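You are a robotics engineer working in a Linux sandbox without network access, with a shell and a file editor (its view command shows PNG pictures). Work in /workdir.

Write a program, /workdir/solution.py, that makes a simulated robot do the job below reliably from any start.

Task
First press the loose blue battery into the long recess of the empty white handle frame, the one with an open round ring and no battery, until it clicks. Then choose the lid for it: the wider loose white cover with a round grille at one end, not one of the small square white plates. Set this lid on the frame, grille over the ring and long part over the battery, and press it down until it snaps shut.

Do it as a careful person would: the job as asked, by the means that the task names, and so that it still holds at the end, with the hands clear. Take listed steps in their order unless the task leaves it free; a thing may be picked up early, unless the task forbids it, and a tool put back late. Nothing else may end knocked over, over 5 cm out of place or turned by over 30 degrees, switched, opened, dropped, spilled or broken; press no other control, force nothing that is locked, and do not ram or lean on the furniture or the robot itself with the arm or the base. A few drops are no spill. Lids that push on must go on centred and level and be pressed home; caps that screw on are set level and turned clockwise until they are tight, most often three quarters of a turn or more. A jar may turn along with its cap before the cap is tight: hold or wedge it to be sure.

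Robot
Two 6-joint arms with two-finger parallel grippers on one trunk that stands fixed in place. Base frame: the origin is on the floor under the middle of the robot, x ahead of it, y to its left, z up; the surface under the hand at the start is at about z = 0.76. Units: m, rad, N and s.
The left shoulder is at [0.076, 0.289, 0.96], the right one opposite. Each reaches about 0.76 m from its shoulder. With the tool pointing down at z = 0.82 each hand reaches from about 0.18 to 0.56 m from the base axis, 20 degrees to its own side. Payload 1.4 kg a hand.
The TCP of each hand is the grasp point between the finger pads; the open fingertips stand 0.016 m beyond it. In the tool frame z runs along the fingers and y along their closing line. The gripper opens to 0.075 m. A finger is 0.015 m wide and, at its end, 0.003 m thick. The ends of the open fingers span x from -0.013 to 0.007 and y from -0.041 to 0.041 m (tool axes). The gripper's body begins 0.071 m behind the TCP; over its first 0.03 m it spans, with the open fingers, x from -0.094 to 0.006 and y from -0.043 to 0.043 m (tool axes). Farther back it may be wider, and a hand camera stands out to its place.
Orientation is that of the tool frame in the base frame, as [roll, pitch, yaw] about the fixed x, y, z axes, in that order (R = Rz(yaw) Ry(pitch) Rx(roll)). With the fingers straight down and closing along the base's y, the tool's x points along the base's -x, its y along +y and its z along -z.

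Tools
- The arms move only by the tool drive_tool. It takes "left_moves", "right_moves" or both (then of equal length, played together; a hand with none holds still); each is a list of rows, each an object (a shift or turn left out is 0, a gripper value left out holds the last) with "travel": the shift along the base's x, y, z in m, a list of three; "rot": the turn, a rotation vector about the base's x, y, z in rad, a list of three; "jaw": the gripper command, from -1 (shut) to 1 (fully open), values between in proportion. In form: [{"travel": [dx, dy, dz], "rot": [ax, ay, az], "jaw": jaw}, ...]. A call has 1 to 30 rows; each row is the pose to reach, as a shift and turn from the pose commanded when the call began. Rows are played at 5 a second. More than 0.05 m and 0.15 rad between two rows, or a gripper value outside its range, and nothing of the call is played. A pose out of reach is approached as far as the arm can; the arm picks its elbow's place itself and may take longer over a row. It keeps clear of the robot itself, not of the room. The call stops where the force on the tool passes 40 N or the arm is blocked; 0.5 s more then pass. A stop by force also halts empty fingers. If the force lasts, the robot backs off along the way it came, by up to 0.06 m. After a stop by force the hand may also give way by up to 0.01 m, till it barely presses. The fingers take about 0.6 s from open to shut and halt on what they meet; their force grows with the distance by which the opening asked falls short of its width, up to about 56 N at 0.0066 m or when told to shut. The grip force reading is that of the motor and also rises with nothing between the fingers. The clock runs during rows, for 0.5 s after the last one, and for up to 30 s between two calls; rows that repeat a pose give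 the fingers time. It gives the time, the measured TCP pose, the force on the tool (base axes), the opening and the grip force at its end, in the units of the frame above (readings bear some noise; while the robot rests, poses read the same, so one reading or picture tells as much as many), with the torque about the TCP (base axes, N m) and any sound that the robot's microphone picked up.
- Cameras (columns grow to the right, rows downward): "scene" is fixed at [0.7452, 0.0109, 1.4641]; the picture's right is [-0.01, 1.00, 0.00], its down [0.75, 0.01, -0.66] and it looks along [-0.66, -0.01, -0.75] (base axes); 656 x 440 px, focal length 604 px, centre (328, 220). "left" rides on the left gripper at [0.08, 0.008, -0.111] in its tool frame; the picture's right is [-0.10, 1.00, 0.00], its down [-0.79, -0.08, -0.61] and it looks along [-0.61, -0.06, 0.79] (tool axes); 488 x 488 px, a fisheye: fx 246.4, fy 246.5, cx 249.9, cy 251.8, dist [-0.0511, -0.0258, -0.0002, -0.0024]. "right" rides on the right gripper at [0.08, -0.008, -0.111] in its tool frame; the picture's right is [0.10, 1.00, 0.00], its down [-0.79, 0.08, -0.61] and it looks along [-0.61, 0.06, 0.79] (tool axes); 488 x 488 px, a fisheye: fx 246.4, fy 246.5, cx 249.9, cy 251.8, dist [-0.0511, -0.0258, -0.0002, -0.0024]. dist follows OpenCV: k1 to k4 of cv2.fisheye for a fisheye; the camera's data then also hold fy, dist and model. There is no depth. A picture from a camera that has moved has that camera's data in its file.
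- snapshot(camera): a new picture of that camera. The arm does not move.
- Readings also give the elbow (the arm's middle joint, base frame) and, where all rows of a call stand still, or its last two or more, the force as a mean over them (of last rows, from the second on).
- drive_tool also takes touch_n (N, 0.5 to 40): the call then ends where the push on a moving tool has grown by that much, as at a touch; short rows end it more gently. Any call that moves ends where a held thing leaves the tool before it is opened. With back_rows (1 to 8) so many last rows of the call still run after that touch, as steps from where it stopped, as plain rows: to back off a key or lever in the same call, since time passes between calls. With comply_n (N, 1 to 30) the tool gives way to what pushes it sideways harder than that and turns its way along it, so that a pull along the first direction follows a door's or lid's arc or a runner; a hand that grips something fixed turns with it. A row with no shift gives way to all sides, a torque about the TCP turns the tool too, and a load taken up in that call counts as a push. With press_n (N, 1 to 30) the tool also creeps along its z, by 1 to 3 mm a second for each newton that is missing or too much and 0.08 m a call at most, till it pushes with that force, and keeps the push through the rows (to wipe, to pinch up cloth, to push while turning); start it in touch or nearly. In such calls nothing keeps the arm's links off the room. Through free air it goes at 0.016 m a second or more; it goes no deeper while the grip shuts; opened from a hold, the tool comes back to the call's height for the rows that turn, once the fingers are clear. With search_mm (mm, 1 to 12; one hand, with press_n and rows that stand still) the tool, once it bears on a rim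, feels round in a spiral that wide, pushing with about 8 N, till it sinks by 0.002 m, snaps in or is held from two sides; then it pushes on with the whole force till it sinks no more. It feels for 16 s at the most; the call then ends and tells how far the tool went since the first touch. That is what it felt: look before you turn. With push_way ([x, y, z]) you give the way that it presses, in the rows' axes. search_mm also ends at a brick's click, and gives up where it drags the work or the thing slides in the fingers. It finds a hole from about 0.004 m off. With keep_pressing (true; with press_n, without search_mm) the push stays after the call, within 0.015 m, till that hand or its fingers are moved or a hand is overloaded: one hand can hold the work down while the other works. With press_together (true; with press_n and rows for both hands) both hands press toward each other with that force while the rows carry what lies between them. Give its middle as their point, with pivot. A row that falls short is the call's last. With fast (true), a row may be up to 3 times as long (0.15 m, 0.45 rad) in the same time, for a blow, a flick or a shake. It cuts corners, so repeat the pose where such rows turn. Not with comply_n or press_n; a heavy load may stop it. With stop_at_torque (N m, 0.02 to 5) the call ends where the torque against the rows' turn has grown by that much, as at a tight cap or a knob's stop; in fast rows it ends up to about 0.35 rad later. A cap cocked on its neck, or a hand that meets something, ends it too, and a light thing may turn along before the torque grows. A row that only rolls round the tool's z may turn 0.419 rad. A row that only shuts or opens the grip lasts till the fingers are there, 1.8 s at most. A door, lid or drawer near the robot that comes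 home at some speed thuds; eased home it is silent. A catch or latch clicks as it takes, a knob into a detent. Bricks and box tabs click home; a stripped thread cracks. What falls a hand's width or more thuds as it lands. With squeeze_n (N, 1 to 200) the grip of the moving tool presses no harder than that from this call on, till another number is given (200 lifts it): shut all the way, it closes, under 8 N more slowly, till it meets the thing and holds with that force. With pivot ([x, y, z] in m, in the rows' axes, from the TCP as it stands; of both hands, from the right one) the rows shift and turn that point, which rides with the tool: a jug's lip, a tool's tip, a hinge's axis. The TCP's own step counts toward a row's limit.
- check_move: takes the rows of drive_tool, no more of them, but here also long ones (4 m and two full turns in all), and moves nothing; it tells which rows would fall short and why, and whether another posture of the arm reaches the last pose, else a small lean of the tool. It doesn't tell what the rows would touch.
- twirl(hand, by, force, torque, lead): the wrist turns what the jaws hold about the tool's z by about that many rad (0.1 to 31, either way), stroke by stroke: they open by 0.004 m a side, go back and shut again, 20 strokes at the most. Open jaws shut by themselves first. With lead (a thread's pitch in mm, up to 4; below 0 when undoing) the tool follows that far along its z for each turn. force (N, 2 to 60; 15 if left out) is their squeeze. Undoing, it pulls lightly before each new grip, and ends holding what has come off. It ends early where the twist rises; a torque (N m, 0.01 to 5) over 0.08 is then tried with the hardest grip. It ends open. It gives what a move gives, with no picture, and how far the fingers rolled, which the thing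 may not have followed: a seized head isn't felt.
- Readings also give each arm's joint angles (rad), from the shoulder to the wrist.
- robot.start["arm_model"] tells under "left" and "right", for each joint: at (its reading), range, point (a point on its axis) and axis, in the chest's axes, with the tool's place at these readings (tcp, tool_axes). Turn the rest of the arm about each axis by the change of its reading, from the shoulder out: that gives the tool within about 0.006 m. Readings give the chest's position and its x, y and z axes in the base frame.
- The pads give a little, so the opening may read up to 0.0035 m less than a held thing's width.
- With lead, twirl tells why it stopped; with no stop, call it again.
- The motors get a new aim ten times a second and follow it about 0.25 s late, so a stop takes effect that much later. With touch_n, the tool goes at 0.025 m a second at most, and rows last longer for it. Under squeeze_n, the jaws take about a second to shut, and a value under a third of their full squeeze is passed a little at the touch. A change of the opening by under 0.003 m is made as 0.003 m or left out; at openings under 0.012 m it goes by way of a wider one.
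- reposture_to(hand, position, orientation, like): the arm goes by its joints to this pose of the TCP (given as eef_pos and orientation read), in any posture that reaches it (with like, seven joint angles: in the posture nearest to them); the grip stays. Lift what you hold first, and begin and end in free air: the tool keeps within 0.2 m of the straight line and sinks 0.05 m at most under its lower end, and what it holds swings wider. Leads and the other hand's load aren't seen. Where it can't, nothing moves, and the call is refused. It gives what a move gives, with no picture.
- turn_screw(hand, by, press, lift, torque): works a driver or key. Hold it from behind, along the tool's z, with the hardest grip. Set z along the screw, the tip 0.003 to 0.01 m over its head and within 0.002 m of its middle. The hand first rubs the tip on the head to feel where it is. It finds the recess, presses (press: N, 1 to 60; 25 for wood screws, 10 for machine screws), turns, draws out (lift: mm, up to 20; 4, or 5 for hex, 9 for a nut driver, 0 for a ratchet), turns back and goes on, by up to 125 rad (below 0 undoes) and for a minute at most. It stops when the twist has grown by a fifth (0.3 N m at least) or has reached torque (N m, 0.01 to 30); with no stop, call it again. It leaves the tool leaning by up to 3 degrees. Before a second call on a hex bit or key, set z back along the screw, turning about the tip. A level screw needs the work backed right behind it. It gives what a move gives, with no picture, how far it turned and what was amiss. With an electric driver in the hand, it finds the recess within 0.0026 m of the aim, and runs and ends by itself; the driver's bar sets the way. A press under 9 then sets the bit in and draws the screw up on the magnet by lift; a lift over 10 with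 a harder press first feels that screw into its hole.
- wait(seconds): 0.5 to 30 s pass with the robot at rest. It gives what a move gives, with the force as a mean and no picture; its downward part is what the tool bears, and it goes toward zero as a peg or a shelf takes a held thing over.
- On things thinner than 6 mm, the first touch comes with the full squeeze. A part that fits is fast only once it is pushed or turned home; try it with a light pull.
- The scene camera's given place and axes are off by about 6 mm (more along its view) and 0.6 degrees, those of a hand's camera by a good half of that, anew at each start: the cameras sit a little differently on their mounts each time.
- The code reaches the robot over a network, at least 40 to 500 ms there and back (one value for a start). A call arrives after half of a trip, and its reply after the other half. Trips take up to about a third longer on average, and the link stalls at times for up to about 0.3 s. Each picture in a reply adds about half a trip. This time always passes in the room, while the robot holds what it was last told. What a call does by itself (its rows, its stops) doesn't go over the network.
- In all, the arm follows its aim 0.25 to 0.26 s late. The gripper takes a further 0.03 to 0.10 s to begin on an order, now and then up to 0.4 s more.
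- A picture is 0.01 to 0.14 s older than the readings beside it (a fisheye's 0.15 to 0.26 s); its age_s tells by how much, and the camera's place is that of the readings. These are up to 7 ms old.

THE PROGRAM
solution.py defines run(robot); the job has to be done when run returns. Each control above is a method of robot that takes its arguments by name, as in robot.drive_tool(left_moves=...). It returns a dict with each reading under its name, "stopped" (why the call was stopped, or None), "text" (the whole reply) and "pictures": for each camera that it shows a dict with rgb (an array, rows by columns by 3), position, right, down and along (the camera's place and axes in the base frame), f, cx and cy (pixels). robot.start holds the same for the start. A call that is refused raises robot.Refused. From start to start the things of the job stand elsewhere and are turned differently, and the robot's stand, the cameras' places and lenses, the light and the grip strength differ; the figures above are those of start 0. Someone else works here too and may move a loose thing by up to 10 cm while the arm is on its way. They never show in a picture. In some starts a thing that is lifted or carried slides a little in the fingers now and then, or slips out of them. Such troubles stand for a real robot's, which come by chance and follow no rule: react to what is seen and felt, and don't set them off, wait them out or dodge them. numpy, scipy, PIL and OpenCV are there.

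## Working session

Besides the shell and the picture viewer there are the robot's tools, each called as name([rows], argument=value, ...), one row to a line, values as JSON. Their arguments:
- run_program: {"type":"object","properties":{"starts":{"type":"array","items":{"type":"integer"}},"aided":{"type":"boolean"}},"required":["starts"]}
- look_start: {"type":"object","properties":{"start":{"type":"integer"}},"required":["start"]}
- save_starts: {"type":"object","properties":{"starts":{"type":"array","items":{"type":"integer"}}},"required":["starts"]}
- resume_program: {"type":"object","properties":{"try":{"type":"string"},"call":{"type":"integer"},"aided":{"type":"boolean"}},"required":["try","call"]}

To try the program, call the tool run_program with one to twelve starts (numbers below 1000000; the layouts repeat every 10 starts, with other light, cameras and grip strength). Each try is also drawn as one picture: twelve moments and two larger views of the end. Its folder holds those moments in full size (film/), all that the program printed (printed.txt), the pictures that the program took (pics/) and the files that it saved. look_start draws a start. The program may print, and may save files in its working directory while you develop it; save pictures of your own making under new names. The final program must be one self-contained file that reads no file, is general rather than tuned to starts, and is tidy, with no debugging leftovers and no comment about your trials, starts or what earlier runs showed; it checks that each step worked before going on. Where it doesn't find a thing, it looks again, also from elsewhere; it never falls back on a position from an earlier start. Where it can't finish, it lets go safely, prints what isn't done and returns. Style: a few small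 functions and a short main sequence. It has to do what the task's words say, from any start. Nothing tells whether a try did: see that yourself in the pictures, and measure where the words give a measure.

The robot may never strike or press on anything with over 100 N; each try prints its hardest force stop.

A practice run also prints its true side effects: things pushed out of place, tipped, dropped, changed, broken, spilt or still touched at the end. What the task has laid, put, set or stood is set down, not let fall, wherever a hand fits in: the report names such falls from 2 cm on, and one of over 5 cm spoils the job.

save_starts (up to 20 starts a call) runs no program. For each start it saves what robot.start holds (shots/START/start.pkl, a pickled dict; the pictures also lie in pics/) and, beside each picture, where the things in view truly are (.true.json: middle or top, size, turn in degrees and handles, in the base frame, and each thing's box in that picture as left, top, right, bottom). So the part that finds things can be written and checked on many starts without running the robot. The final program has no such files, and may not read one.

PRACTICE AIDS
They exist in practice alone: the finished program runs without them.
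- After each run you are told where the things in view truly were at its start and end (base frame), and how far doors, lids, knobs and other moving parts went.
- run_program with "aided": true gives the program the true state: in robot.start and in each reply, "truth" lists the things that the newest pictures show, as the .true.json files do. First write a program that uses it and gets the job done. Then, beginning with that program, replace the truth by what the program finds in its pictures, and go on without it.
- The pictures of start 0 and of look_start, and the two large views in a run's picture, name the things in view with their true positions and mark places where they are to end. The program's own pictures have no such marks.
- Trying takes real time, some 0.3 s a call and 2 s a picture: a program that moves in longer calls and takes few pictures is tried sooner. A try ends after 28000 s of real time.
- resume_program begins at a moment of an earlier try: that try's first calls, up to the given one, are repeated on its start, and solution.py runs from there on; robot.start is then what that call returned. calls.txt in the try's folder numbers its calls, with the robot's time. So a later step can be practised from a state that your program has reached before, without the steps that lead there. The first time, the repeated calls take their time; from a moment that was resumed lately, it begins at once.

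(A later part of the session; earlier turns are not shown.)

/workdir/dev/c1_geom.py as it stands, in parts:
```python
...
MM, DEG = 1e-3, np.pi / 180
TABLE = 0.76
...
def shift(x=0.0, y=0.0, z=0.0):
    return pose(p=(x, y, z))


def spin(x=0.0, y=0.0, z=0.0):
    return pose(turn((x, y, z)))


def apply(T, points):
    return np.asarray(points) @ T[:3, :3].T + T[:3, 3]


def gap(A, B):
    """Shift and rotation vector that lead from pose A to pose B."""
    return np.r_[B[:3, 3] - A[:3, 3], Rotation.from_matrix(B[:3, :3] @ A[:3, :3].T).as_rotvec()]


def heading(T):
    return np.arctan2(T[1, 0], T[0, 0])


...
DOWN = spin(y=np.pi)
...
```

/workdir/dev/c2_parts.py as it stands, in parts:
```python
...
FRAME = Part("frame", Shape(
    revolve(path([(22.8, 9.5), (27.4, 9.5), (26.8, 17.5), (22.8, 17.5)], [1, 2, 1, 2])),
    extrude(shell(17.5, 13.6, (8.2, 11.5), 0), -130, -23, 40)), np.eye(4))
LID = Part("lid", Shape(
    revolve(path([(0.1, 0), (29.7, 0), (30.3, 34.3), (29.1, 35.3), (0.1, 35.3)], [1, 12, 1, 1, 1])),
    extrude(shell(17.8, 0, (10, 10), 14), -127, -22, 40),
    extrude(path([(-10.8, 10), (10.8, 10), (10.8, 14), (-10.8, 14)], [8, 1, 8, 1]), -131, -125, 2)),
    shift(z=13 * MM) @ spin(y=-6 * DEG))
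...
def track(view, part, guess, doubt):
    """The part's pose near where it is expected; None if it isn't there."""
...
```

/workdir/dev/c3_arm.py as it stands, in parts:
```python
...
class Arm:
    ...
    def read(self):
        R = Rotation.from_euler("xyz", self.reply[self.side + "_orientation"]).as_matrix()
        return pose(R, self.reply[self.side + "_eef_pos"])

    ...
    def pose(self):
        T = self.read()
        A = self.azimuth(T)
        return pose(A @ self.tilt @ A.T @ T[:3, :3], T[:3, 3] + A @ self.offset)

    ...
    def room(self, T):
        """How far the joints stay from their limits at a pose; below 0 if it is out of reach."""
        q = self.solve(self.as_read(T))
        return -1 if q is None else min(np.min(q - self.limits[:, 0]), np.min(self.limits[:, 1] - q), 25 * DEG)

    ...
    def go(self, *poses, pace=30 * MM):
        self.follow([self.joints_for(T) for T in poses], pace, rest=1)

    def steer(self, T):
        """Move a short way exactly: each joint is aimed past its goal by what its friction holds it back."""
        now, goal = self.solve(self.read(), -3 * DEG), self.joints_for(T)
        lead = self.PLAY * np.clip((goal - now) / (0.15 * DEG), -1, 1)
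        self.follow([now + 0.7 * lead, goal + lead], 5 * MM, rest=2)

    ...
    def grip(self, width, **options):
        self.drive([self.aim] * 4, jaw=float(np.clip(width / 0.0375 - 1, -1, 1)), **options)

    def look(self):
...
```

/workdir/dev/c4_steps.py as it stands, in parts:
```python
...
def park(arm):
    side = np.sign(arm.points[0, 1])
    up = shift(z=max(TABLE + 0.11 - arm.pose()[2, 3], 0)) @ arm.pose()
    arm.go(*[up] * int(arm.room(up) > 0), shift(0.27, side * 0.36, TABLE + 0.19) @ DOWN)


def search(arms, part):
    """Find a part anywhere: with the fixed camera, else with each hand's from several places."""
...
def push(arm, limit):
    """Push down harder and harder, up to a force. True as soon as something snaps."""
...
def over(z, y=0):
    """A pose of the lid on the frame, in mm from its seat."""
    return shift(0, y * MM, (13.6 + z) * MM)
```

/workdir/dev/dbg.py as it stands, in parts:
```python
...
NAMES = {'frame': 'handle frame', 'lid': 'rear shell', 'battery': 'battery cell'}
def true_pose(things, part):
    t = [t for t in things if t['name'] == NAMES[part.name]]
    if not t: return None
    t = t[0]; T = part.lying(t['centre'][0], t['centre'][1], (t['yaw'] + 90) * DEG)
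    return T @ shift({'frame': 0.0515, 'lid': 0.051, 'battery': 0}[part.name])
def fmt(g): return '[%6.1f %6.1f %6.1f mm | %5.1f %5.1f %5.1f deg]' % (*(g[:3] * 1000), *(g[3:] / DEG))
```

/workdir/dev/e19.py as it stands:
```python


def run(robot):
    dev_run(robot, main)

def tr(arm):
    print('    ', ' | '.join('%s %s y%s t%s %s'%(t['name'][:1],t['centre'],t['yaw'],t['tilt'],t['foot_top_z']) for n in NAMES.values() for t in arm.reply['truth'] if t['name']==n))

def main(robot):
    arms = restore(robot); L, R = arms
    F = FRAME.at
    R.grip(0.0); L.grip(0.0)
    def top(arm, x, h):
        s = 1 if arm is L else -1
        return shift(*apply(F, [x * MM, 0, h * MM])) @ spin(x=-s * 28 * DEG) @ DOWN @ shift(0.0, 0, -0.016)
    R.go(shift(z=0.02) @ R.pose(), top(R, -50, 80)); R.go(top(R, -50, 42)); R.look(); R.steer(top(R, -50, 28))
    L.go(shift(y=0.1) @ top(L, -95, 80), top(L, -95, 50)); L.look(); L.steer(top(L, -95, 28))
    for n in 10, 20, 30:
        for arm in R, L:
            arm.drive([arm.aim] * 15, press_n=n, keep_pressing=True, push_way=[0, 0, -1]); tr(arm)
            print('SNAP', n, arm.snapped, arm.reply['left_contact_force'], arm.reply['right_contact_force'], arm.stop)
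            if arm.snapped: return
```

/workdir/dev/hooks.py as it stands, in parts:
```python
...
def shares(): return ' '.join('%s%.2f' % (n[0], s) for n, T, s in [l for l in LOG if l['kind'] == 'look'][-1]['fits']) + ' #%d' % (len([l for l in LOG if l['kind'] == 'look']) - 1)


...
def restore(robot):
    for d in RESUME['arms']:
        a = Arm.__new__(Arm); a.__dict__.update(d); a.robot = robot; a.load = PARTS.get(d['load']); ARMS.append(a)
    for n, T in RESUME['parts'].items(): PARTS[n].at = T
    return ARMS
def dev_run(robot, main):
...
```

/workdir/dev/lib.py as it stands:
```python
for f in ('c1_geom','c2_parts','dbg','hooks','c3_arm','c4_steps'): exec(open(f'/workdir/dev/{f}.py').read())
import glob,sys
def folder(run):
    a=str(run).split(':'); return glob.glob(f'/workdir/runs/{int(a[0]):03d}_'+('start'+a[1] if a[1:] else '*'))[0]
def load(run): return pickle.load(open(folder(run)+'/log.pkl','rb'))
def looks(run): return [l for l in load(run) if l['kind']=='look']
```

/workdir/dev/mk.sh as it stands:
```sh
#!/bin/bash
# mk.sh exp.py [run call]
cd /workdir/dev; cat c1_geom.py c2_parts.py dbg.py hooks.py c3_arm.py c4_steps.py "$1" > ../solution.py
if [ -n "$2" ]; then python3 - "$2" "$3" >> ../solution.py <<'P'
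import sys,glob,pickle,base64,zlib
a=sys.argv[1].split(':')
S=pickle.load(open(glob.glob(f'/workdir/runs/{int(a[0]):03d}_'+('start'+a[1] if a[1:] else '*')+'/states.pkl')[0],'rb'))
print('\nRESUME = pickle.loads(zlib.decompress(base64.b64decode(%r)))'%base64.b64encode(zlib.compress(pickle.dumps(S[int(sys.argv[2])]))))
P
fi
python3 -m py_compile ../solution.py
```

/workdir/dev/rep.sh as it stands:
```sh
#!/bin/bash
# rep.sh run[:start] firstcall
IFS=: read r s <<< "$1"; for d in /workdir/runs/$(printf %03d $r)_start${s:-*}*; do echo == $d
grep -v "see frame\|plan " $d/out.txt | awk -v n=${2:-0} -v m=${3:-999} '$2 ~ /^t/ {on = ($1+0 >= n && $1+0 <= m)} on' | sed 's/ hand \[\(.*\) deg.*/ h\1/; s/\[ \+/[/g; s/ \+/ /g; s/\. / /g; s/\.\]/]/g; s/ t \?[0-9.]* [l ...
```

```bash
cd /workdir; python3 - <<'P'
exec(open('/workdir/dev/lib.py').read())
d=[l for l in load(29) if l['kind']=='drive']
print(d[-1]['reply']['text'])
P
cat runs/029*/out.txt | tail -8 | cut -c1-250
```

```text
clock: 145.9
left_eef_pos: [0.4125, 0.022, 0.7972]
left_orientation: [-2.58, -0.042, -3.138]
left_contact_force: [-4.4, 4.6, 11.1]
left_mean force: [-4.66, 4.54, 9.04]
left_still pressing with: 10
left_wrist_torque: [0.09, 0.05, -0.01]
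left_grip_width: 0.0
left_finger_force: 38.3
left_joint angles: [0.44, 0.819, 0.0, 1.543, 0.55, 1.051, 0.517]
left_elbow: [0.253, 0.2091, 1.1401]
right_eef_pos: [0.3679, 0.0051, 0.8066]
right_orientation: [2.55, 0.009, 3.136]
right_contact_force: [-2.8, -4.8, 12.4]
right_mean force: [-2.76, -5.31, 12.22]
right_still pressing with: 10
right_wrist_torque: [-0.18, 0.06, 0.01]
right_grip_width: 0.0
right_finger_force: 37.8
right_joint angles: [0.545, 0.668, 0.0, 1.792, 0.337, 1.079, 0.634]
right_elbow: [0.217, -0.205, 1.1669]
left joints allow a turn about the tool's z of: [2.618, -1.571]
chest position: [-0.0003, -0.0, 0.9599]
chest axes: [[1.0, 0.0, 0.0003], [0.0, 1.0, 0.0], [-0.0003, 0.0, 1.0]]
 99 t136.2 l p[413.  23. 826.] off[-3.  2.  2.] F[-6.  3.  1.] w0.0   F[323.   5.] 179 r[-50.5  -1.   24. ] y0 t1 z-1
101 t138.7 l p[414.  22. 801.] off[-2.  1.  4.] F[-4.  1.  2.] w0.0   F[323.   6.] 179 r[-50.5   0.   24. ] y0 t1 z-1
102 t142.3 r p[370.  10. 807.] off[ 1.  5. 10.] F[-2. -4. 12.] w0.0 {'press_n': 10, 'keep_pressing': True, 'push_way': [0, 0, -1]} ['right_still pressing with: 10'] F[324.   7.] 179 r[-49.5  -1.   24. ] y0 t1 z-1
     h [0.375, 0.006, 0.77] y89.0 t0 [0.76, 0.781] | r [0.373, 0.007, 0.784] y89.0 t1 [0.759, 0.809]
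SNAP 10 False [-3.5, 1.5, 0.8] [-2.0, -4.3, 11.9] None
103 t145.9 l p[415.  21. 798.] off[-1. -0.  0.] F[-4.  5. 11.] w0.0 {'press_n': 10, 'keep_pressing': True, 'push_way': [0, 0, -1]} ['left_still pressing with: 10', 'right_still pressing with: F[324.   9.] 178 r[-50.5   0.   23. ] y0 t1 z-2
     h [0.375, 0.007, 0.77] y88.0 t0 [0.76, 0.781] | r [0.374, 0.007, 0.783] y88.0 t1 [0.758, 0.808]
SNAP 10 True [-4.4, 4.6, 11.1] [-2.8, -4.8, 12.4] None
```

View /workdir/runs/029_start13/film.png

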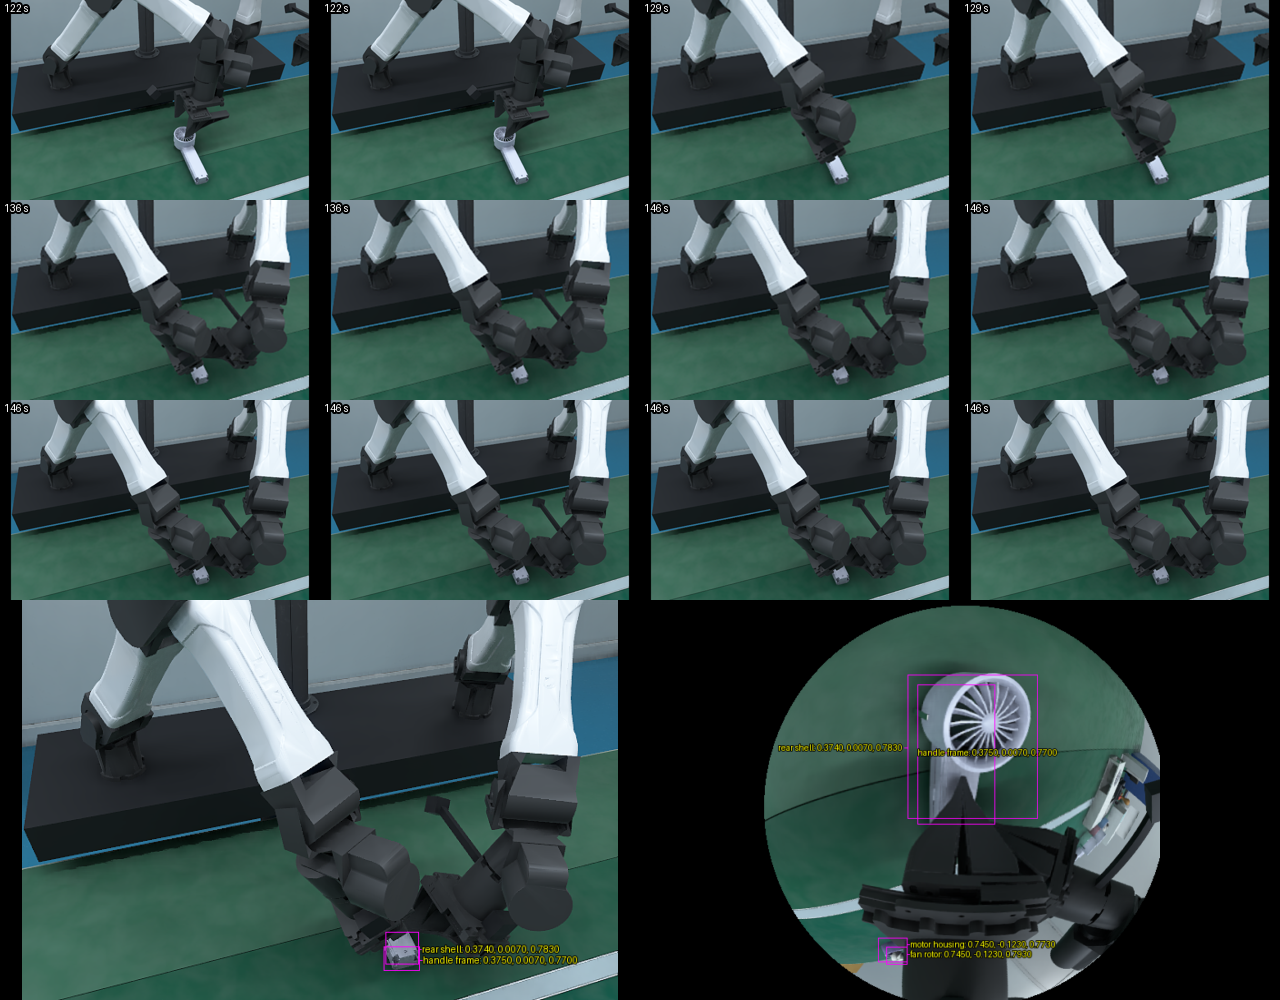

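```bash
cd /workdir; sed -i 's/    F = FRAME.at$/    F = FRAME.at; L.snapped = R.snapped = False/' dev/e19.py; bash dev/mk.sh e19.py 21 92
```

```text
(no output)
```

resume_program(try="021_start13", call=92, aided=true)

```text
start 13: the program ran to its end; ended at 160 s after 16 calls; force stops 0; side effects: shell is still touched; picture: runs/030_start13/film.png
truly, at the start (base frame, m): handle frame middle [0.369, 0.003, 0.771], turned 90.0 degrees; rear shell middle [0.387, -0.2, 0.779], turned 90.0 degrees; battery cell middle [0.335, 0.17, 0.769], turned 90.0 degrees; screw tray middle [0.619, 0.028, 0.773], turned 94.0 degrees; screw tray middle [0.638, 0.115, 0.773], turned 96.0 degrees; driver bit middle [0.623, 0.315, 0.778], turned to 0.0 degrees (shut 0.0, open 360.0); vane wheel middle [0.438, 0.47, 0.783], turned to 0.0 degrees (shut 0.0, open 360.0); fan rotor middle [0.588, -0.422, 0.793], turned to 0.0 degrees (shut 0.0, open 360.0); motor housing middle [0.588, -0.422, 0.773], turned -135.0 degrees
truly, at the end (base frame, m): handle frame middle [0.377, 0.007, 0.77], turned 86.0 degrees; rear shell middle [0.376, 0.008, 0.783], turned 86.0 degrees; fan button middle [0.364, 0.026, 0.768], slid to -0.0 (shut 0.0, open 0.001); screw tray middle [0.638, 0.115, 0.773], turned 96.0 degrees; driver bit middle [0.623, 0.315, 0.778], turned to 0.0 degrees (shut 0.0, open 360.0); motor housing middle [0.745, -0.123, 0.773], turned 142.0 degrees; driver lever middle [0.719, 0.347, 0.802], turned to -0.0 degrees (shut 0.0, open 7.0)
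truly, parts that move: driver bit turns from 0 (shut) to 360 (open) degrees: 0 at the start, 0 to 0 on the way, 0 at the end; vane wheel turns from 0 (shut) to 360 (open) degrees: 0 at the start, 0 to 0 on the way, 0 at the end; fan rotor turns from 0 (shut) to 360 (open) degrees: 0 at the start, 0 to 0 on the way, 0 at the end; fan button slides from 0 (shut) to 1 (open) mm: -0 at the start, -0 to -0 on the way, -0 at the end; driver lever turns from 0 (shut) to 7 (open) degrees: -0 at the start, -0 to -0 on the way, -0 at the end
SNAP 10 False [-0.3, 0.6, 0.8] [-2.4, -4.7, 11.2] None
SNAP 10 False [-4.6, 4.9, 11.5] [-3.3, -5.7, 12.4] None
SNAP 20 False [-2.9, 6.0, 13.2] [-4.7, -10.2, 21.1] None
SNAP 20 False [-5.0, 11.4, 20.6] [-4.4, -9.9, 20.6] None
SNAP 30 False [-5.6, 11.3, 19.8] [-4.5, -15.1, 30.8] None
SNAP 30 False [-6.7, 16.2, 29.3] [-3.9, -16.2, 29.6] None
```

```bash
cd /workdir; NOB=1 dev/rep.sh 30 102
```

```text
== /workdir/runs/030_start13

102 off[2 5 10] F[-2 -5 11] w0.0 {'press_n': 10, 'keep_pressing': True, 'push_way': [0, 0, -1]} ['right_still pressing with: 10'] F[323 7] 179 r[-50.5 -1 24 ] y0 t1 z-1
 h [0.374, 0.006, 0.77] y89.0 t0 [0.76, 0.781] | r [0.373, 0.007, 0.784] y89.0 t1 [0.759, 0.809]
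SNAP 10 False [-0.3, 0.6, 0.8] [-2.4, -4.7, 11.2] None
103 off[2 -1 2] F[-5 5 12] w0.0 {'press_n': 10, 'keep_pressing': True, 'push_way': [0, 0, -1]} ['left_still pressing with: 10', 'right_still pressing with: F[324 9] 178 r[-50.5 0 23 ] y1 t1 z-2
 h [0.375, 0.007, 0.77] y88.0 t0 [0.76, 0.781] | r [0.374, 0.007, 0.783] y89.0 t1 [0.758, 0.809]
SNAP 10 False [-4.6, 4.9, 11.5] [-3.3, -5.7, 12.4] None
104 off[1 0 -2] F[-5 -10 21] w0.0 {'press_n': 20, 'keep_pressing': True, 'push_way': [0, 0, -1]} ['left_still pressing with: 10', 'right_still pressing with: F[324 9] 178 r[-50.5 -1 23 ] y0 t1 z-2
 h [0.375, 0.007, 0.77] y88.0 t0 [0.76, 0.781] | r [0.374, 0.008, 0.783] y88.0 t1 [0.758, 0.808]
SNAP 20 False [-2.9, 6.0, 13.2] [-4.7, -10.2, 21.1] None
105 off[1 -0 -3] F[-5 11 21] w0.0 {'press_n': 20, 'keep_pressing': True, 'push_way': [0, 0, -1]} ['left_still pressing with: 20', 'right_still pressing with: F[325 10] 177 r[-50.4 -0.9 23 ] y1 t1 z-2
 h [0.376, 0.007, 0.77] y87.0 t0 [0.76, 0.781] | r [0.375, 0.008, 0.783] y88.0 t1 [0.758, 0.808]
SNAP 20 False [-5.0, 11.4, 20.6] [-4.4, -9.9, 20.6] None
106 off[1 1 -2] F[-4 -15 31] w0.0 {'press_n': 30, 'keep_pressing': True, 'push_way': [0, 0, -1]} ['left_still pressing with: 20', 'right_still pressing with: F[325 11] 177 r[-51.5 0 23 ] y0 t1 z-2
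 h [0.376, 0.008, 0.77] y87.0 t0 [0.759, 0.781] | r [0.376, 0.008, 0.783] y87.0 t1 [0.758, 0.808]
SNAP 30 False [-5.6, 11.3, 19.8] [-4.5, -15.1, 30.8] None
107 off[2 -1 -2] F[-7 16 29] w0.0 {'press_n': 30, 'keep_pressing': True, 'push_way': [0, 0, -1]} ['left_still pressing with: 30', 'right_still pressing with: F[326 11] 176 r[-50.4 -0.9 23 ] y0 t1 z-2
 h [0.377, 0.007, 0.77] y86.0 t0 [0.759, 0.781] | r [0.376, 0.008, 0.783] y86.0 t1 [0.758, 0.808]
SNAP 30 False [-6.7, 16.2, 29.3] [-3.9, -16.2, 29.6] None
```

```bash
cd /workdir; cat > dev/e20.py <<'E'


def run(robot):
    dev_run(robot, main)

def tr(arm):
    print('    ', ' | '.join('%s %s y%s t%s %s'%(t['name'][:1],t['centre'],t['yaw'],t['tilt'],t['foot_top_z']) for n in NAMES.values() for t in arm.reply['truth'] if t['name']==n))

def rel(arm):
    th = arm.reply['truth']; F = true_pose(th, FRAME)
    t = [t for t in th if t['name'] == 'rear shell'][0]
    return F, apply(inv(F), t['centre']) * 1000, (t['yaw'] + 90 - heading(F) / DEG + 90) % 180 - 90

def main(robot):
    arms = restore(robot); arm = arms[1]; arm.snapped = False
    F = FRAME.at
    hold = shift(z=0.035) @ spin(z=-90 * DEG) @ DOWN
    arm.go(F @ over(25) @ hold); v = arm.look(); T = track(v, LID, F @ over(0), (10 * MM, 2 * DEG)); print('lid', shares(), fmt(gap(F @ over(0), T)))
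    arm.steer(T @ hold); arm.grip(0.063); arm.grip(0.051)
    for z in 27, 30, 33, 36, 39, 42, 39, 36, 34, 32, 30, 28, 26, 24:
        for k in range(3):
            F, c, yaw = rel(arm)
            d = np.array([-49.5, 0, z]) - c
            if k and abs(d[:2]).max() < 1.1: break
            arm.steer(shift(*(F[:3, :3] @ d * MM)) @ arm.pose())
    print('SNAP', push(arm, 15)); arm.look()
E
bash dev/mk.sh e20.py 21 92
```

```text
(no output)
```

resume_program(try="021_start13", call=92, aided=true)

```text
start 13: the program ran to its end; ended at 161 s after 28 calls; force stops 0; side effects: shell is still touched; picture: runs/031_start13/film.png
truly, at the start (base frame, m): handle frame middle [0.369, 0.003, 0.771], turned 90.0 degrees; rear shell middle [0.387, -0.2, 0.779], turned 90.0 degrees; battery cell middle [0.335, 0.17, 0.769], turned 90.0 degrees; screw tray middle [0.619, 0.028, 0.773], turned 94.0 degrees; screw tray middle [0.638, 0.115, 0.773], turned 96.0 degrees; driver bit middle [0.623, 0.315, 0.778], turned to 0.0 degrees (shut 0.0, open 360.0); vane wheel middle [0.438, 0.47, 0.783], turned to 0.0 degrees (shut 0.0, open 360.0); fan rotor middle [0.588, -0.422, 0.793], turned to 0.0 degrees (shut 0.0, open 360.0); motor housing middle [0.588, -0.422, 0.773], turned -135.0 degrees
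truly, at the end (base frame, m): handle frame middle [0.376, 0.004, 0.771], turned 89.0 degrees; rear shell middle [0.374, 0.004, 0.784], turned 90.0 degrees; vane wheel middle [0.438, 0.47, 0.783], turned to 0.0 degrees (shut 0.0, open 360.0); screw tray middle [0.619, 0.028, 0.773], turned 94.0 degrees; screw tray middle [0.638, 0.115, 0.773], turned 96.0 degrees; air speed tester middle [0.497, 0.508, 0.778], turned 90.0 degrees; driver bit middle [0.623, 0.315, 0.778], turned to 0.0 degrees (shut 0.0, open 360.0); fan rotor middle [0.745, -0.123, 0.793], turned to 0.0 degrees (shut 0.0, open 360.0); motor housing middle [0.745, -0.123, 0.773], turned 142.0 degrees
truly, parts that move: driver bit turns from 0 (shut) to 360 (open) degrees: 0 at the start, 0 to 0 on the way, 0 at the end; vane wheel turns from 0 (shut) to 360 (open) degrees: 0 at the start, 0 to 0 on the way, 0 at the end; fan rotor turns from 0 (shut) to 360 (open) degrees: 0 at the start, 0 to 0 on the way, 0 at the end
SNAP False
```

```bash
cd /workdir; NOB=1 dev/rep.sh 31 
```

```text
== /workdir/runs/031_start13

 93 off[-1 1 4] F[-0 1 1] w74.5 F[323 5] 179 r[-50.5 0 24 ] y0 t0 z-1
lid l0.70 #0 [-0.3 -0.6 5.3 | 1.2 1.6 -0.5]
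 95 off[1 3 5] F[-0 1 2] w74.5 F[323 5] 179 r[-50.5 0 24 ] y0 t0 z-1
 96 off[0 2 5] F[-3 -2 2] w62.6 F[324 5] 179 r[-50.5 0 24 ] y0 t0 z-1
 97 off[-0 2 5] F[-2 -1 0] w58.7 F[326 5] 179 r[-49.5 0 24 ] y1 t0 z0
 98 off[-2 -1 -6] F[1 1 -2] w58.7 F[326 5] 179 r[-49.5 0 26 ] y1 t0 z2
 99 off[-3 -3 -7] F[1 2 -2] w58.7 F[326 5] 179 r[-48.5 0.1 29 ] y1 t0 z5
100 off[-3 -2 -7] F[2 2 -2] w58.7 F[325 5] 179 r[-49.5 1 31 ] y1 t0 z7
101 off[-2 -4 -8] F[-1 -1 -2] w58.7 F[325 5] 179 r[-48.5 2.1 34 ] y1 t0 z9
102 off[0 -1 1] F[-1 -2 -1] w58.7 F[325 5] 179 r[-49.5 1 35 ] y1 t0 z10
103 off[0 -2 -6] F[2 1 -1] w58.7 F[325 5] 179 r[-50.5 0 38 ] y1 t0 z13
104 off[-0 -3 -9] F[2 2 -2] w58.7 F[325 5] 179 r[-49.5 0 39 ] y1 t0 z14
105 off[-1 -1 -1] F[2 2 1] w58.7 F[325 5] 179 r[-49.5 0 38 ] y1 t1 z13
106 off[2 2 5] F[0 -0 2] w58.7 F[325 5] 179 r[-49.5 0 35 ] y1 t0 z11
107 off[0 1 2] F[1 0 0] w58.7 F[325 5] 179 r[-49.5 0 33 ] y1 t0 z9
108 off[1 1 3] F[1 1 1] w58.7 F[325 5] 179 r[-49.5 0 32 ] y1 t0 z8
109 off[1 1 3] F[-2 -2 2] w58.7 F[324 5] 179 r[-49.5 1 28 ] y1 t0 z3
110 off[1 -1 3] F[-1 -3 0] w58.7 F[324 5] 179 r[-49.5 1 28 ] y1 t0 z3
111 off[1 -0 5] F[0 -1 1] w58.7 F[324 4] 180 r[-50.5 -1 27 ] y0 t0 z3
112 off[1 0 1] F[3 3 1] w58.7 F[324 5] 179 r[-50.5 0 24 ] y1 t0 z0
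113 off[1 1 7] F[-0 1 3] w58.7 F[324 5] 179 r[-50.5 0 24 ] y1 t0 z0
114 off[1 1 12] F[2 2 7] w58.7 F[324 5] 179 r[-50.5 0 24 ] y1 t0 z0
115 off[1 0 18] F[1 2 9] w58.7 F[324 5] 179 r[-50.5 0 24 ] y1 t0 z0
116 off[2 0 23] F[1 1 11] w58.7 F[325 5] 179 r[-49.5 0 24 ] y1 t0 z0
117 off[1 0 29] F[2 3 13] w58.7 F[325 5] 179 r[-49.5 0 24 ] y1 t0 z0
118 off[1 0 35] F[0 -0 15] w58.7 F[325 5] 179 r[-49.5 0 24 ] y1 t0 z0
SNAP False
```

```bash
cd /workdir; for r in runs/00[5-9]* runs/01*; do echo $r; grep -h -o "F\[[^]]*\] w[0-9.]* .* b\[[^]]*\] y[-0-9]* t[0-9]* z[-0-9]*" $r/out.txt 2>/dev/null | sed 's/ \+/ /g; s/F\[[0-9. -]*\] [-0-9]* b/b/; s/^F\[ *[-0-9.]* *[-0-9.]* */F/' | awk '{k=$0; sub(/.*b\[/,"",k); if (k!=p) printf "%s; ", $0; p=k}' | sed 's/\. / /g; s/\.\]/]/g' | tail -c 620; echo; done
```

```text
runs/005_start3

runs/006_start3

runs/007_start4

runs/008_start4

runs/009_start4

runs/010_start13

runs/010_start4

runs/011_start14

runs/012_start14

runs/013_start14

runs/014_start14

runs/015_start14

runs/016_start14

runs/017_start14

runs/018_start13

runs/019_start10

runs/019_start13

runs/019_start14
```

```bash
cd /workdir; for r in runs/01[1-9]* runs/020*; do echo $r; cat $r/printed.txt $r/out.txt 2>/dev/null | python3 -c "
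import sys,re
p=None;o=[]
for l in sys.stdin:
    m=re.search(r'F\[([^]]*)\] w([\d.]+).* (b\[[^]]*\] *y-?\d+ t\d+( z-?\d+)?)',l)
    if m:
        k=re.sub(r'\s+',' ',m[3]).replace('. ',' ').replace('.]',']')
        if k!=p or 'snap' in l: o.append('F%s w%d %s%s'%(m[1].split()[-1][:-1],float(m[2]),k[1:],' SNAP'*('snap' in l)))
        p=k
print('; '.join(o[-12:]))
"; done
```

```text
runs/011_start14

runs/012_start14

runs/013_start14
F0 w16 [-86.7 -0.3 20 ] y-1 t9 z6; F-1 w16 [-86.6 -0.7 20 ] y-1 t6 z8; F-0 w28 [-86.7 -0.3 19 ] y-1 t7 z6; F5 w0 [-86.7 -0.3 14 ] y0 t1 z5; F9 w0 [-86.7 -0.3 11 ] y0 t0 z2 SNAP; F12 w0 [-86.7 -0.3 11 ] y0 t1 z2; F17 w0 [-86.7 -0.3 11 ] y0 t2 z2; F21 w0 [-86.7 -0.3 11 ] y0 t3 z1; F25 w0 [-86.8 0.7 11 ] y0 t4 z1; F30 w0 [-86.8 0.7 11 ] y0 t6 z1; F32 w0 [-86.8 0.7 11 ] y0 t12 z0; F-2 w0 [-86.7 0.3 11 ] y0 t25 z-1
runs/014_start14
F0 w16 [-86 -6.3 43 ] y0 t7 z30; F2 w16 [-80.4 -2.5 35 ] y0 t8 z21; F0 w16 [-79.5 -1.4 28 ] y0 t9 z14; F1 w16 [-80.6 -0.6 22 ] y0 t9 z8; F-1 w16 [-87.8 0.6 24 ] y0 t8 z11; F-1 w16 [-87.5 -2.1 19 ] y-2 t6 z7; F-2 w23 [-86.6 -0.7 18 ] y-3 t4 z7; F2 w0 [-86.6 -0.7 18 ] y-3 t3 z7; F5 w0 [-86.7 0.3 17 ] y-3 t1 z7; F6 w0 [-86.6 -0.7 12 ] y-3 t12 z1 SNAP
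runs/015_start14
F2 w16 [-85.6 0 43 ] y-2 t2 z34; F0 w16 [-86.6 -0.1 38 ] y-2 t2 z28; F1 w16 [-85.6 0 32 ] y-2 t2 z22; F1 w16 [-86.6 -0.1 26 ] y-2 t2 z16; F1 w16 [-86.6 -0.7 22 ] y-1 t2 z12; F3 w16 [-86.7 0.3 18 ] y-1 t2 z8; F6 w16 [-85.7 0.4 17 ] y-1 t2 z7; F10 w16 [-85.7 0.4 15 ] y-1 t2 z6; F14 w16 [-85.7 0.4 15 ] y-1 t2 z5; F19 w16 [-86.6 -0.7 15 ] y-1 t2 z5; F23 w16 [-86.7 0.3 15 ] y-1 t2 z5; F-2 w16 [-86.7 0.3 46 ] y-1 t3 z36
runs/016_start14
F1 w16 [-80.4 -2.5 33 ] y0 t9 z19; F0 w16 [-81.6 -0.7 28 ] y0 t9 z14; F1 w16 [-80.5 -1.5 21 ] y0 t9 z7; F0 w16 [-87.8 0.6 21 ] y0 t8 z8; F0 w22 [-86.8 0.7 17 ] y0 t4 z6; F2 w0 [-86.7 -0.3 17 ] y0 t3 z6; F6 w0 [-86.7 -0.3 16 ] y0 t2 z6; F6 w0 [-86.7 -0.3 12 ] y0 t2 z2 SNAP; F-2 w0 [-86.7 -0.3 13 ] y0 t2 z3; F2 w58 [-86.7 0.3 13 ] y-1 t2 z3; F-2 w58 [-85.6 0 13 ] y0 t2 z3; F-2 w74 [-86.7 0.9 13 ] y0 t2 z3
runs/017_start14

runs/018_start13
F-0 w17 [-67.5 3 43 ] y0 t7 z30; F1 w17 [-79.5 2 32 ] y0 t9 z18; F-0 w16 [-81.5 -2 26 ] y1 t11 z11; F-1 w16 [-82.5 -2 19 ] y0 t10 z4; F-3 w16 [-86.5 0.4 21 ] y1 t10 z6; F-1 w22 [-86.5 0.4 18 ] y1 t11 z2; F6 w0 [-86.5 0.4 17 ] y1 t12 z2; F9 w58 [-86.5 0.4 17 ] y1 t11 z2; F16 w58 [-86.5 0.4 17 ] y0 t11 z2; F3 w58 [-86.5 0.4 18 ] y0 t11 z2; F1 w74 [-86.5 0.4 17 ] y0 t12 z2
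runs/019_start10
F0 w17 [-83.9 6.9 45 ] y-1 t4 z33; F1 w17 [-90.6 0.2 36 ] y0 t4 z25; F0 w17 [-90.6 0.2 29 ] y0 t5 z18; F1 w17 [-90.6 0.2 28 ] y0 t3 z18; F4 w17 [-89.1 -1.5 28 ] y0 t4 z17; F2 w22 [-86.4 0.1 19 ] y3 t12 z3; F2 w0 [-86.4 0.1 18 ] y3 t12 z3; F4 w0 [-86.4 0.1 18 ] y3 t11 z2; F7 w0 [-86.4 0.1 17 ] y3 t12 z2
runs/019_start13
F0 w16 [-71.5 7 44 ] y0 t6 z32; F-1 w16 [-88.5 1 34 ] y-1 t3 z23; F-1 w16 [-88.5 -3 27 ] y0 t3 z16; F-0 w16 [-87.5 -2 22 ] y0 t4 z11; F0 w16 [-87.5 -2 21 ] y0 t5 z9; F-0 w22 [-86.5 -1 18 ] y1 t12 z3; F-2 w22 [-86.5 -1 18 ] y1 t11 z3; F5 w0 [-86.5 -1 17 ] y2 t11 z2; F14 w0 [-86.5 -1 17 ] y2 t12 z2; F15 w0 [-86.5 -0 17 ] y2 t12 z2; F-1 w0 [-86.5 -0 18 ] y2 t12 z2
runs/019_start14
F-1 w17 [-87.4 -3.4 35 ] y0 t4 z24; F1 w17 [-87.6 -1.4 29 ] y0 t3 z19; F4 w17 [-87.7 -0.4 23 ] y-1 t3 z12; F-0 w17 [-86.7 -0.3 22 ] y0 t4 z10; F-1 w22 [-86.7 -0.3 18 ] y0 t5 z6; F6 w0 [-86.7 -0.3 17 ] y0 t12 z4; F4 w0 [-85.7 0.4 15 ] y1 t49 z0; F3 w0 [-85.6 0 14 ] y2 t55 z0; F8 w0 [-86.6 -0.1 14 ] y2 t55 z0; F15 w0 [-86.6 -0.1 14 ] y2 t56 z0; F17 w0 [-86.6 0.6 14 ] y1 t56 z0; F-2 w0 [-86.6 -0.1 14 ] y2 t55 z0
runs/020_start10
F0 w17 [-78.3 5.1 40 ] y-1 t4 z28; F0 w17 [-81.9 -1.9 37 ] y-1 t5 z25; F-2 w17 [-83.1 -1.1 29 ] y0 t6 z17; F0 w17 [-83.1 -1.1 23 ] y0 t6 z11; F-1 w17 [-86.7 1.1 20 ] y0 t6 z8; F1 w17 [-86.9 2.1 19 ] y0 t5 z7; F1 w22 [-87.4 -0.1 19 ] y2 t5 z7; F2 w9 [-87.4 -0.1 18 ] y2 t6 z7; F4 w9 [-87.4 -0.1 17 ] y2 t10 z6; F7 w10 [-87.4 -0.1 16 ] y1 t11 z5; F6 w10 [-87.4 -0.1 11 ] y1 t10 z1 SNAP
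runs/020_start13
F-1 w16 [-81.5 2 33 ] y0 t5 z22; F-1 w16 [-80.5 -1 27 ] y0 t5 z16; F0 w16 [-79.5 -2 22 ] y0 t5 z10; F1 w16 [-85.5 -1 21 ] y0 t6 z9; F2 w16 [-87.5 -0 19 ] y0 t6 z6; F0 w16 [-86.5 -0 19 ] y0 t5 z7; F-0 w22 [-86.5 -1 19 ] y-1 t9 z7; F-2 w22 [-86.5 -0 19 ] y-1 t9 z7; F2 w10 [-86.5 -1 18 ] y-1 t11 z6; F4 w10 [-86.5 -1 15 ] y-2 t13 z3; F4 w10 [-86.5 -1 13 ] y-2 t13 z1; F7 w10 [-86.5 -0 11 ] y-1 t13 z0 SNAP
runs/020_start14
F1 w17 [-80.4 -2.5 34 ] y0 t5 z23; F1 w17 [-80.6 -0.6 27 ] y-1 t6 z15; F-2 w17 [-80.5 -1.5 22 ] y0 t5 z10; F1 w17 [-87.7 -0.4 21 ] y0 t4 z10; F0 w17 [-86.7 -0.3 20 ] y0 t5 z9; F-0 w17 [-87.7 -0.4 20 ] y0 t4 z9; F-0 w22 [-86.7 -0.3 19 ] y0 t3 z8; F2 w10 [-86.7 -0.3 18 ] y-1 t5 z7; F5 w10 [-86.7 -0.3 17 ] y-1 t7 z6; F9 w10 [-86.8 0.7 16 ] y-1 t8 z5; F9 w10 [-86.7 -0.3 12 ] y-1 t8 z1 SNAP; F-3 w10 [-86.7 -0.3 13 ] y-1 t8 z1
runs/020_start17
F-0 w17 [-82.6 -4.1 38 ] y1 t4 z27; F-2 w17 [-84.8 -4.5 35 ] y0 t5 z23; F-2 w17 [-85.7 -0.2 30 ] y0 t6 z18; F1 w17 [-86 -1.1 24 ] y0 t6 z11; F-2 w17 [-87.6 0.4 21 ] y0 t6 z9; F-2 w17 [-87.9 -0.6 22 ] y0 t6 z10; F-1 w17 [-87.4 0.7 23 ] y1 t6 z10; F1 w17 [-87.1 2.3 20 ] y0 t5 z8; F1 w22 [-86.4 0.5 18 ] y1 t6 z7; F1 w10 [-86.4 0.5 18 ] y1 t4 z7; F6 w10 [-86.7 -0.5 17 ] y1 t6 z6; F6 w10 [-86.7 -0.5 12 ] y1 t6 z1 SNAP
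```

```bash
cd /workdir; cat > dev/e21.py <<'E'


def run(robot):
    dev_run(robot, main)

def main(robot):
    arms = restore(robot); L, R = arms
    F = FRAME.at
    park(R); L.grip(0.075)
    for k, (x, y) in enumerate(((0.345, -0.065), (0.42, -0.065))):
        T = shift(x, y, TABLE + 0.05) @ spin(x=-48 * DEG) @ spin(z=-90 * DEG) @ DOWN
        print('Cam', (T @ L.mount)[:3, 3], L.room(T))
        L.go(shift(z=0.07) @ T, T)
        cv2.imwrite(f'side{k}.png', L.look().rgb[..., ::-1])
        L.go(shift(z=0.07) @ T)
E
bash dev/mk.sh e21.py 21 92
```

```text
(no output)
```

resume_program(try="021_start13", call=92, aided=true)

```text
start 13: the program ran to its end; ended at 137 s after 9 calls; force stops 0; side effects: none; picture: runs/032_start13/film.png
truly, at the start (base frame, m): handle frame middle [0.369, 0.003, 0.771], turned 90.0 degrees; rear shell middle [0.387, -0.2, 0.779], turned 90.0 degrees; battery cell middle [0.335, 0.17, 0.769], turned 90.0 degrees; screw tray middle [0.619, 0.028, 0.773], turned 94.0 degrees; screw tray middle [0.638, 0.115, 0.773], turned 96.0 degrees; driver bit middle [0.623, 0.315, 0.778], turned to 0.0 degrees (shut 0.0, open 360.0); vane wheel middle [0.438, 0.47, 0.783], turned to 0.0 degrees (shut 0.0, open 360.0); fan rotor middle [0.588, -0.422, 0.793], turned to 0.0 degrees (shut 0.0, open 360.0); motor housing middle [0.588, -0.422, 0.773], turned -135.0 degrees
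truly, at the end (base frame, m): handle frame middle [0.374, 0.004, 0.771], turned 89.0 degrees; rear shell middle [0.373, 0.004, 0.784], turned 89.0 degrees; fan button middle [0.36, 0.021, 0.768], slid to -0.0 (shut 0.0, open 0.001); screw tray middle [0.619, 0.028, 0.773], turned 94.0 degrees; screw tray middle [0.638, 0.115, 0.773], turned 96.0 degrees; fan rotor middle [0.745, -0.123, 0.793], turned to 0.0 degrees (shut 0.0, open 360.0); motor housing middle [0.745, -0.123, 0.773], turned 142.0 degrees; motor lead middle [0.764, -0.087, 0.775]; fan rotor middle [0.588, -0.422, 0.793], turned to 0.0 degrees (shut 0.0, open 360.0); motor housing middle [0.588, -0.422, 0.773], turned -135.0 degrees
truly, parts that move: driver bit turns from 0 (shut) to 360 (open) degrees: 0 at the start, 0 to 0 on the way, 0 at the end; vane wheel turns from 0 (shut) to 360 (open) degrees: 0 at the start, 0 to 0 on the way, 0 at the end; fan rotor turns from 0 (shut) to 360 (open) degrees: 0 at the start, 0 to 0 on the way, 0 at the end; fan button slides from 0 (shut) to 1 (open) mm: -0 at the start, -0 to -0 on the way, -0 at the end; fan rotor turns from 0 (shut) to 360 (open) degrees: 0 at the start, 0 to 0 on the way, 0 at the end; fan rotor turns from 0 (shut) to 360 (open) degrees: 0 at the start, 0 to 0 on the way, 0 at the end
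[ WARN:0@6.906] global loadsave.cpp:1063 imwrite_ Unsupported depth image for selected encoder is fallbacked to CV_8U.
Cam [0.35347999 0.07214935 0.82258833] 0.4363323129985824
Cam [0.42847999 0.07214935 0.82258833] 0.4363323129985824
```

```bash
cd /workdir; python3 -c "
import cv2,glob,numpy as np
ims=[cv2.resize(cv2.imread(f)[230:430,10:480],None,fx=3.5,fy=3.5,interpolation=cv2.INTER_CUBIC) for f in sorted(glob.glob('runs/032*/side*.png'))]
cv2.imwrite('pics/m0.png',np.vstack(ims))"
```

```text
(no output)
```

View /workdir/pics/m0.png

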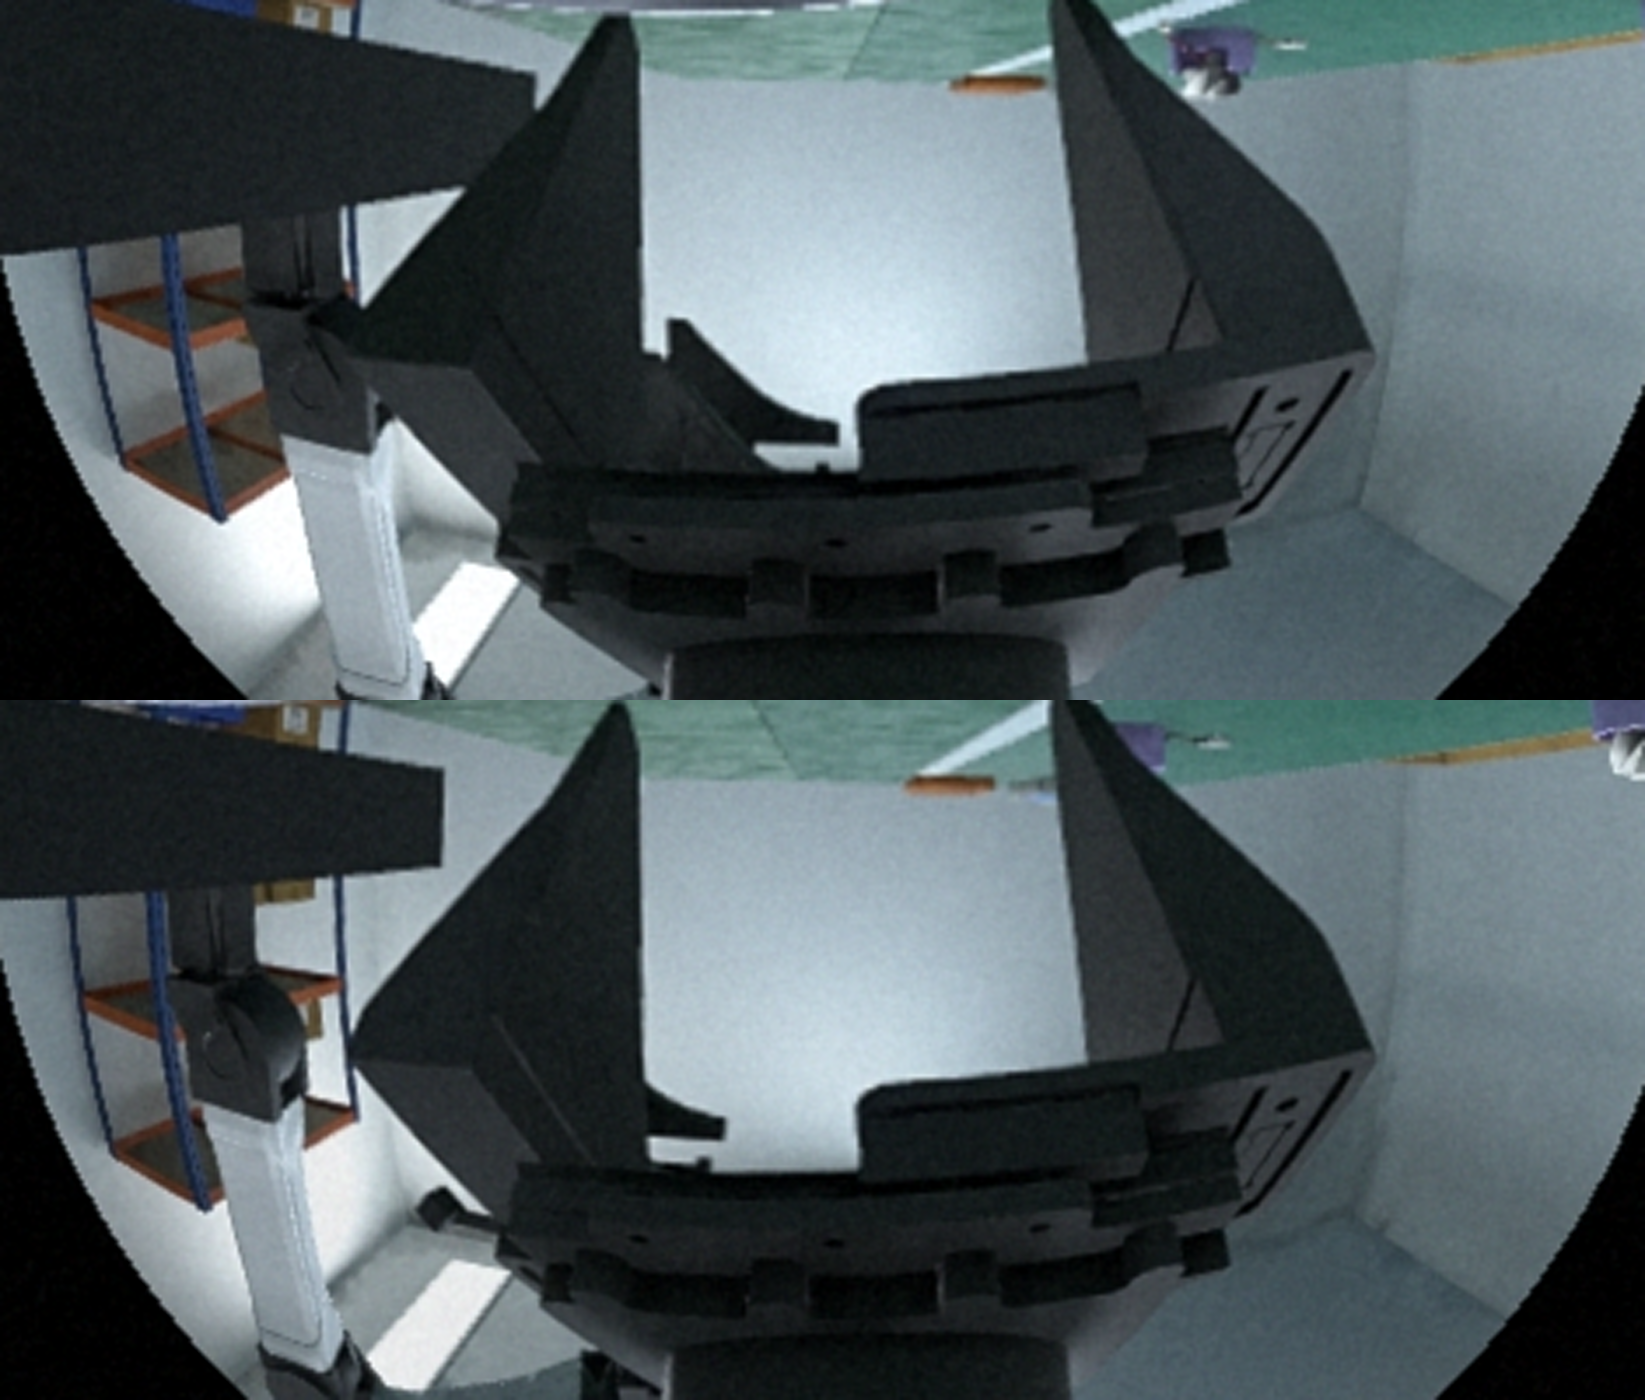

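```bash
cd /workdir; python3 -c "
import cv2,glob,numpy as np
ims=[cv2.resize(cv2.imread(f)[70:240,10:480][::-1,::-1],None,fx=4,fy=4,interpolation=cv2.INTER_CUBIC) for f in sorted(glob.glob('runs/032*/side*.png'))]
cv2.imwrite('pics/m0.png',np.vstack(ims))"
```

```text
(no output)
```

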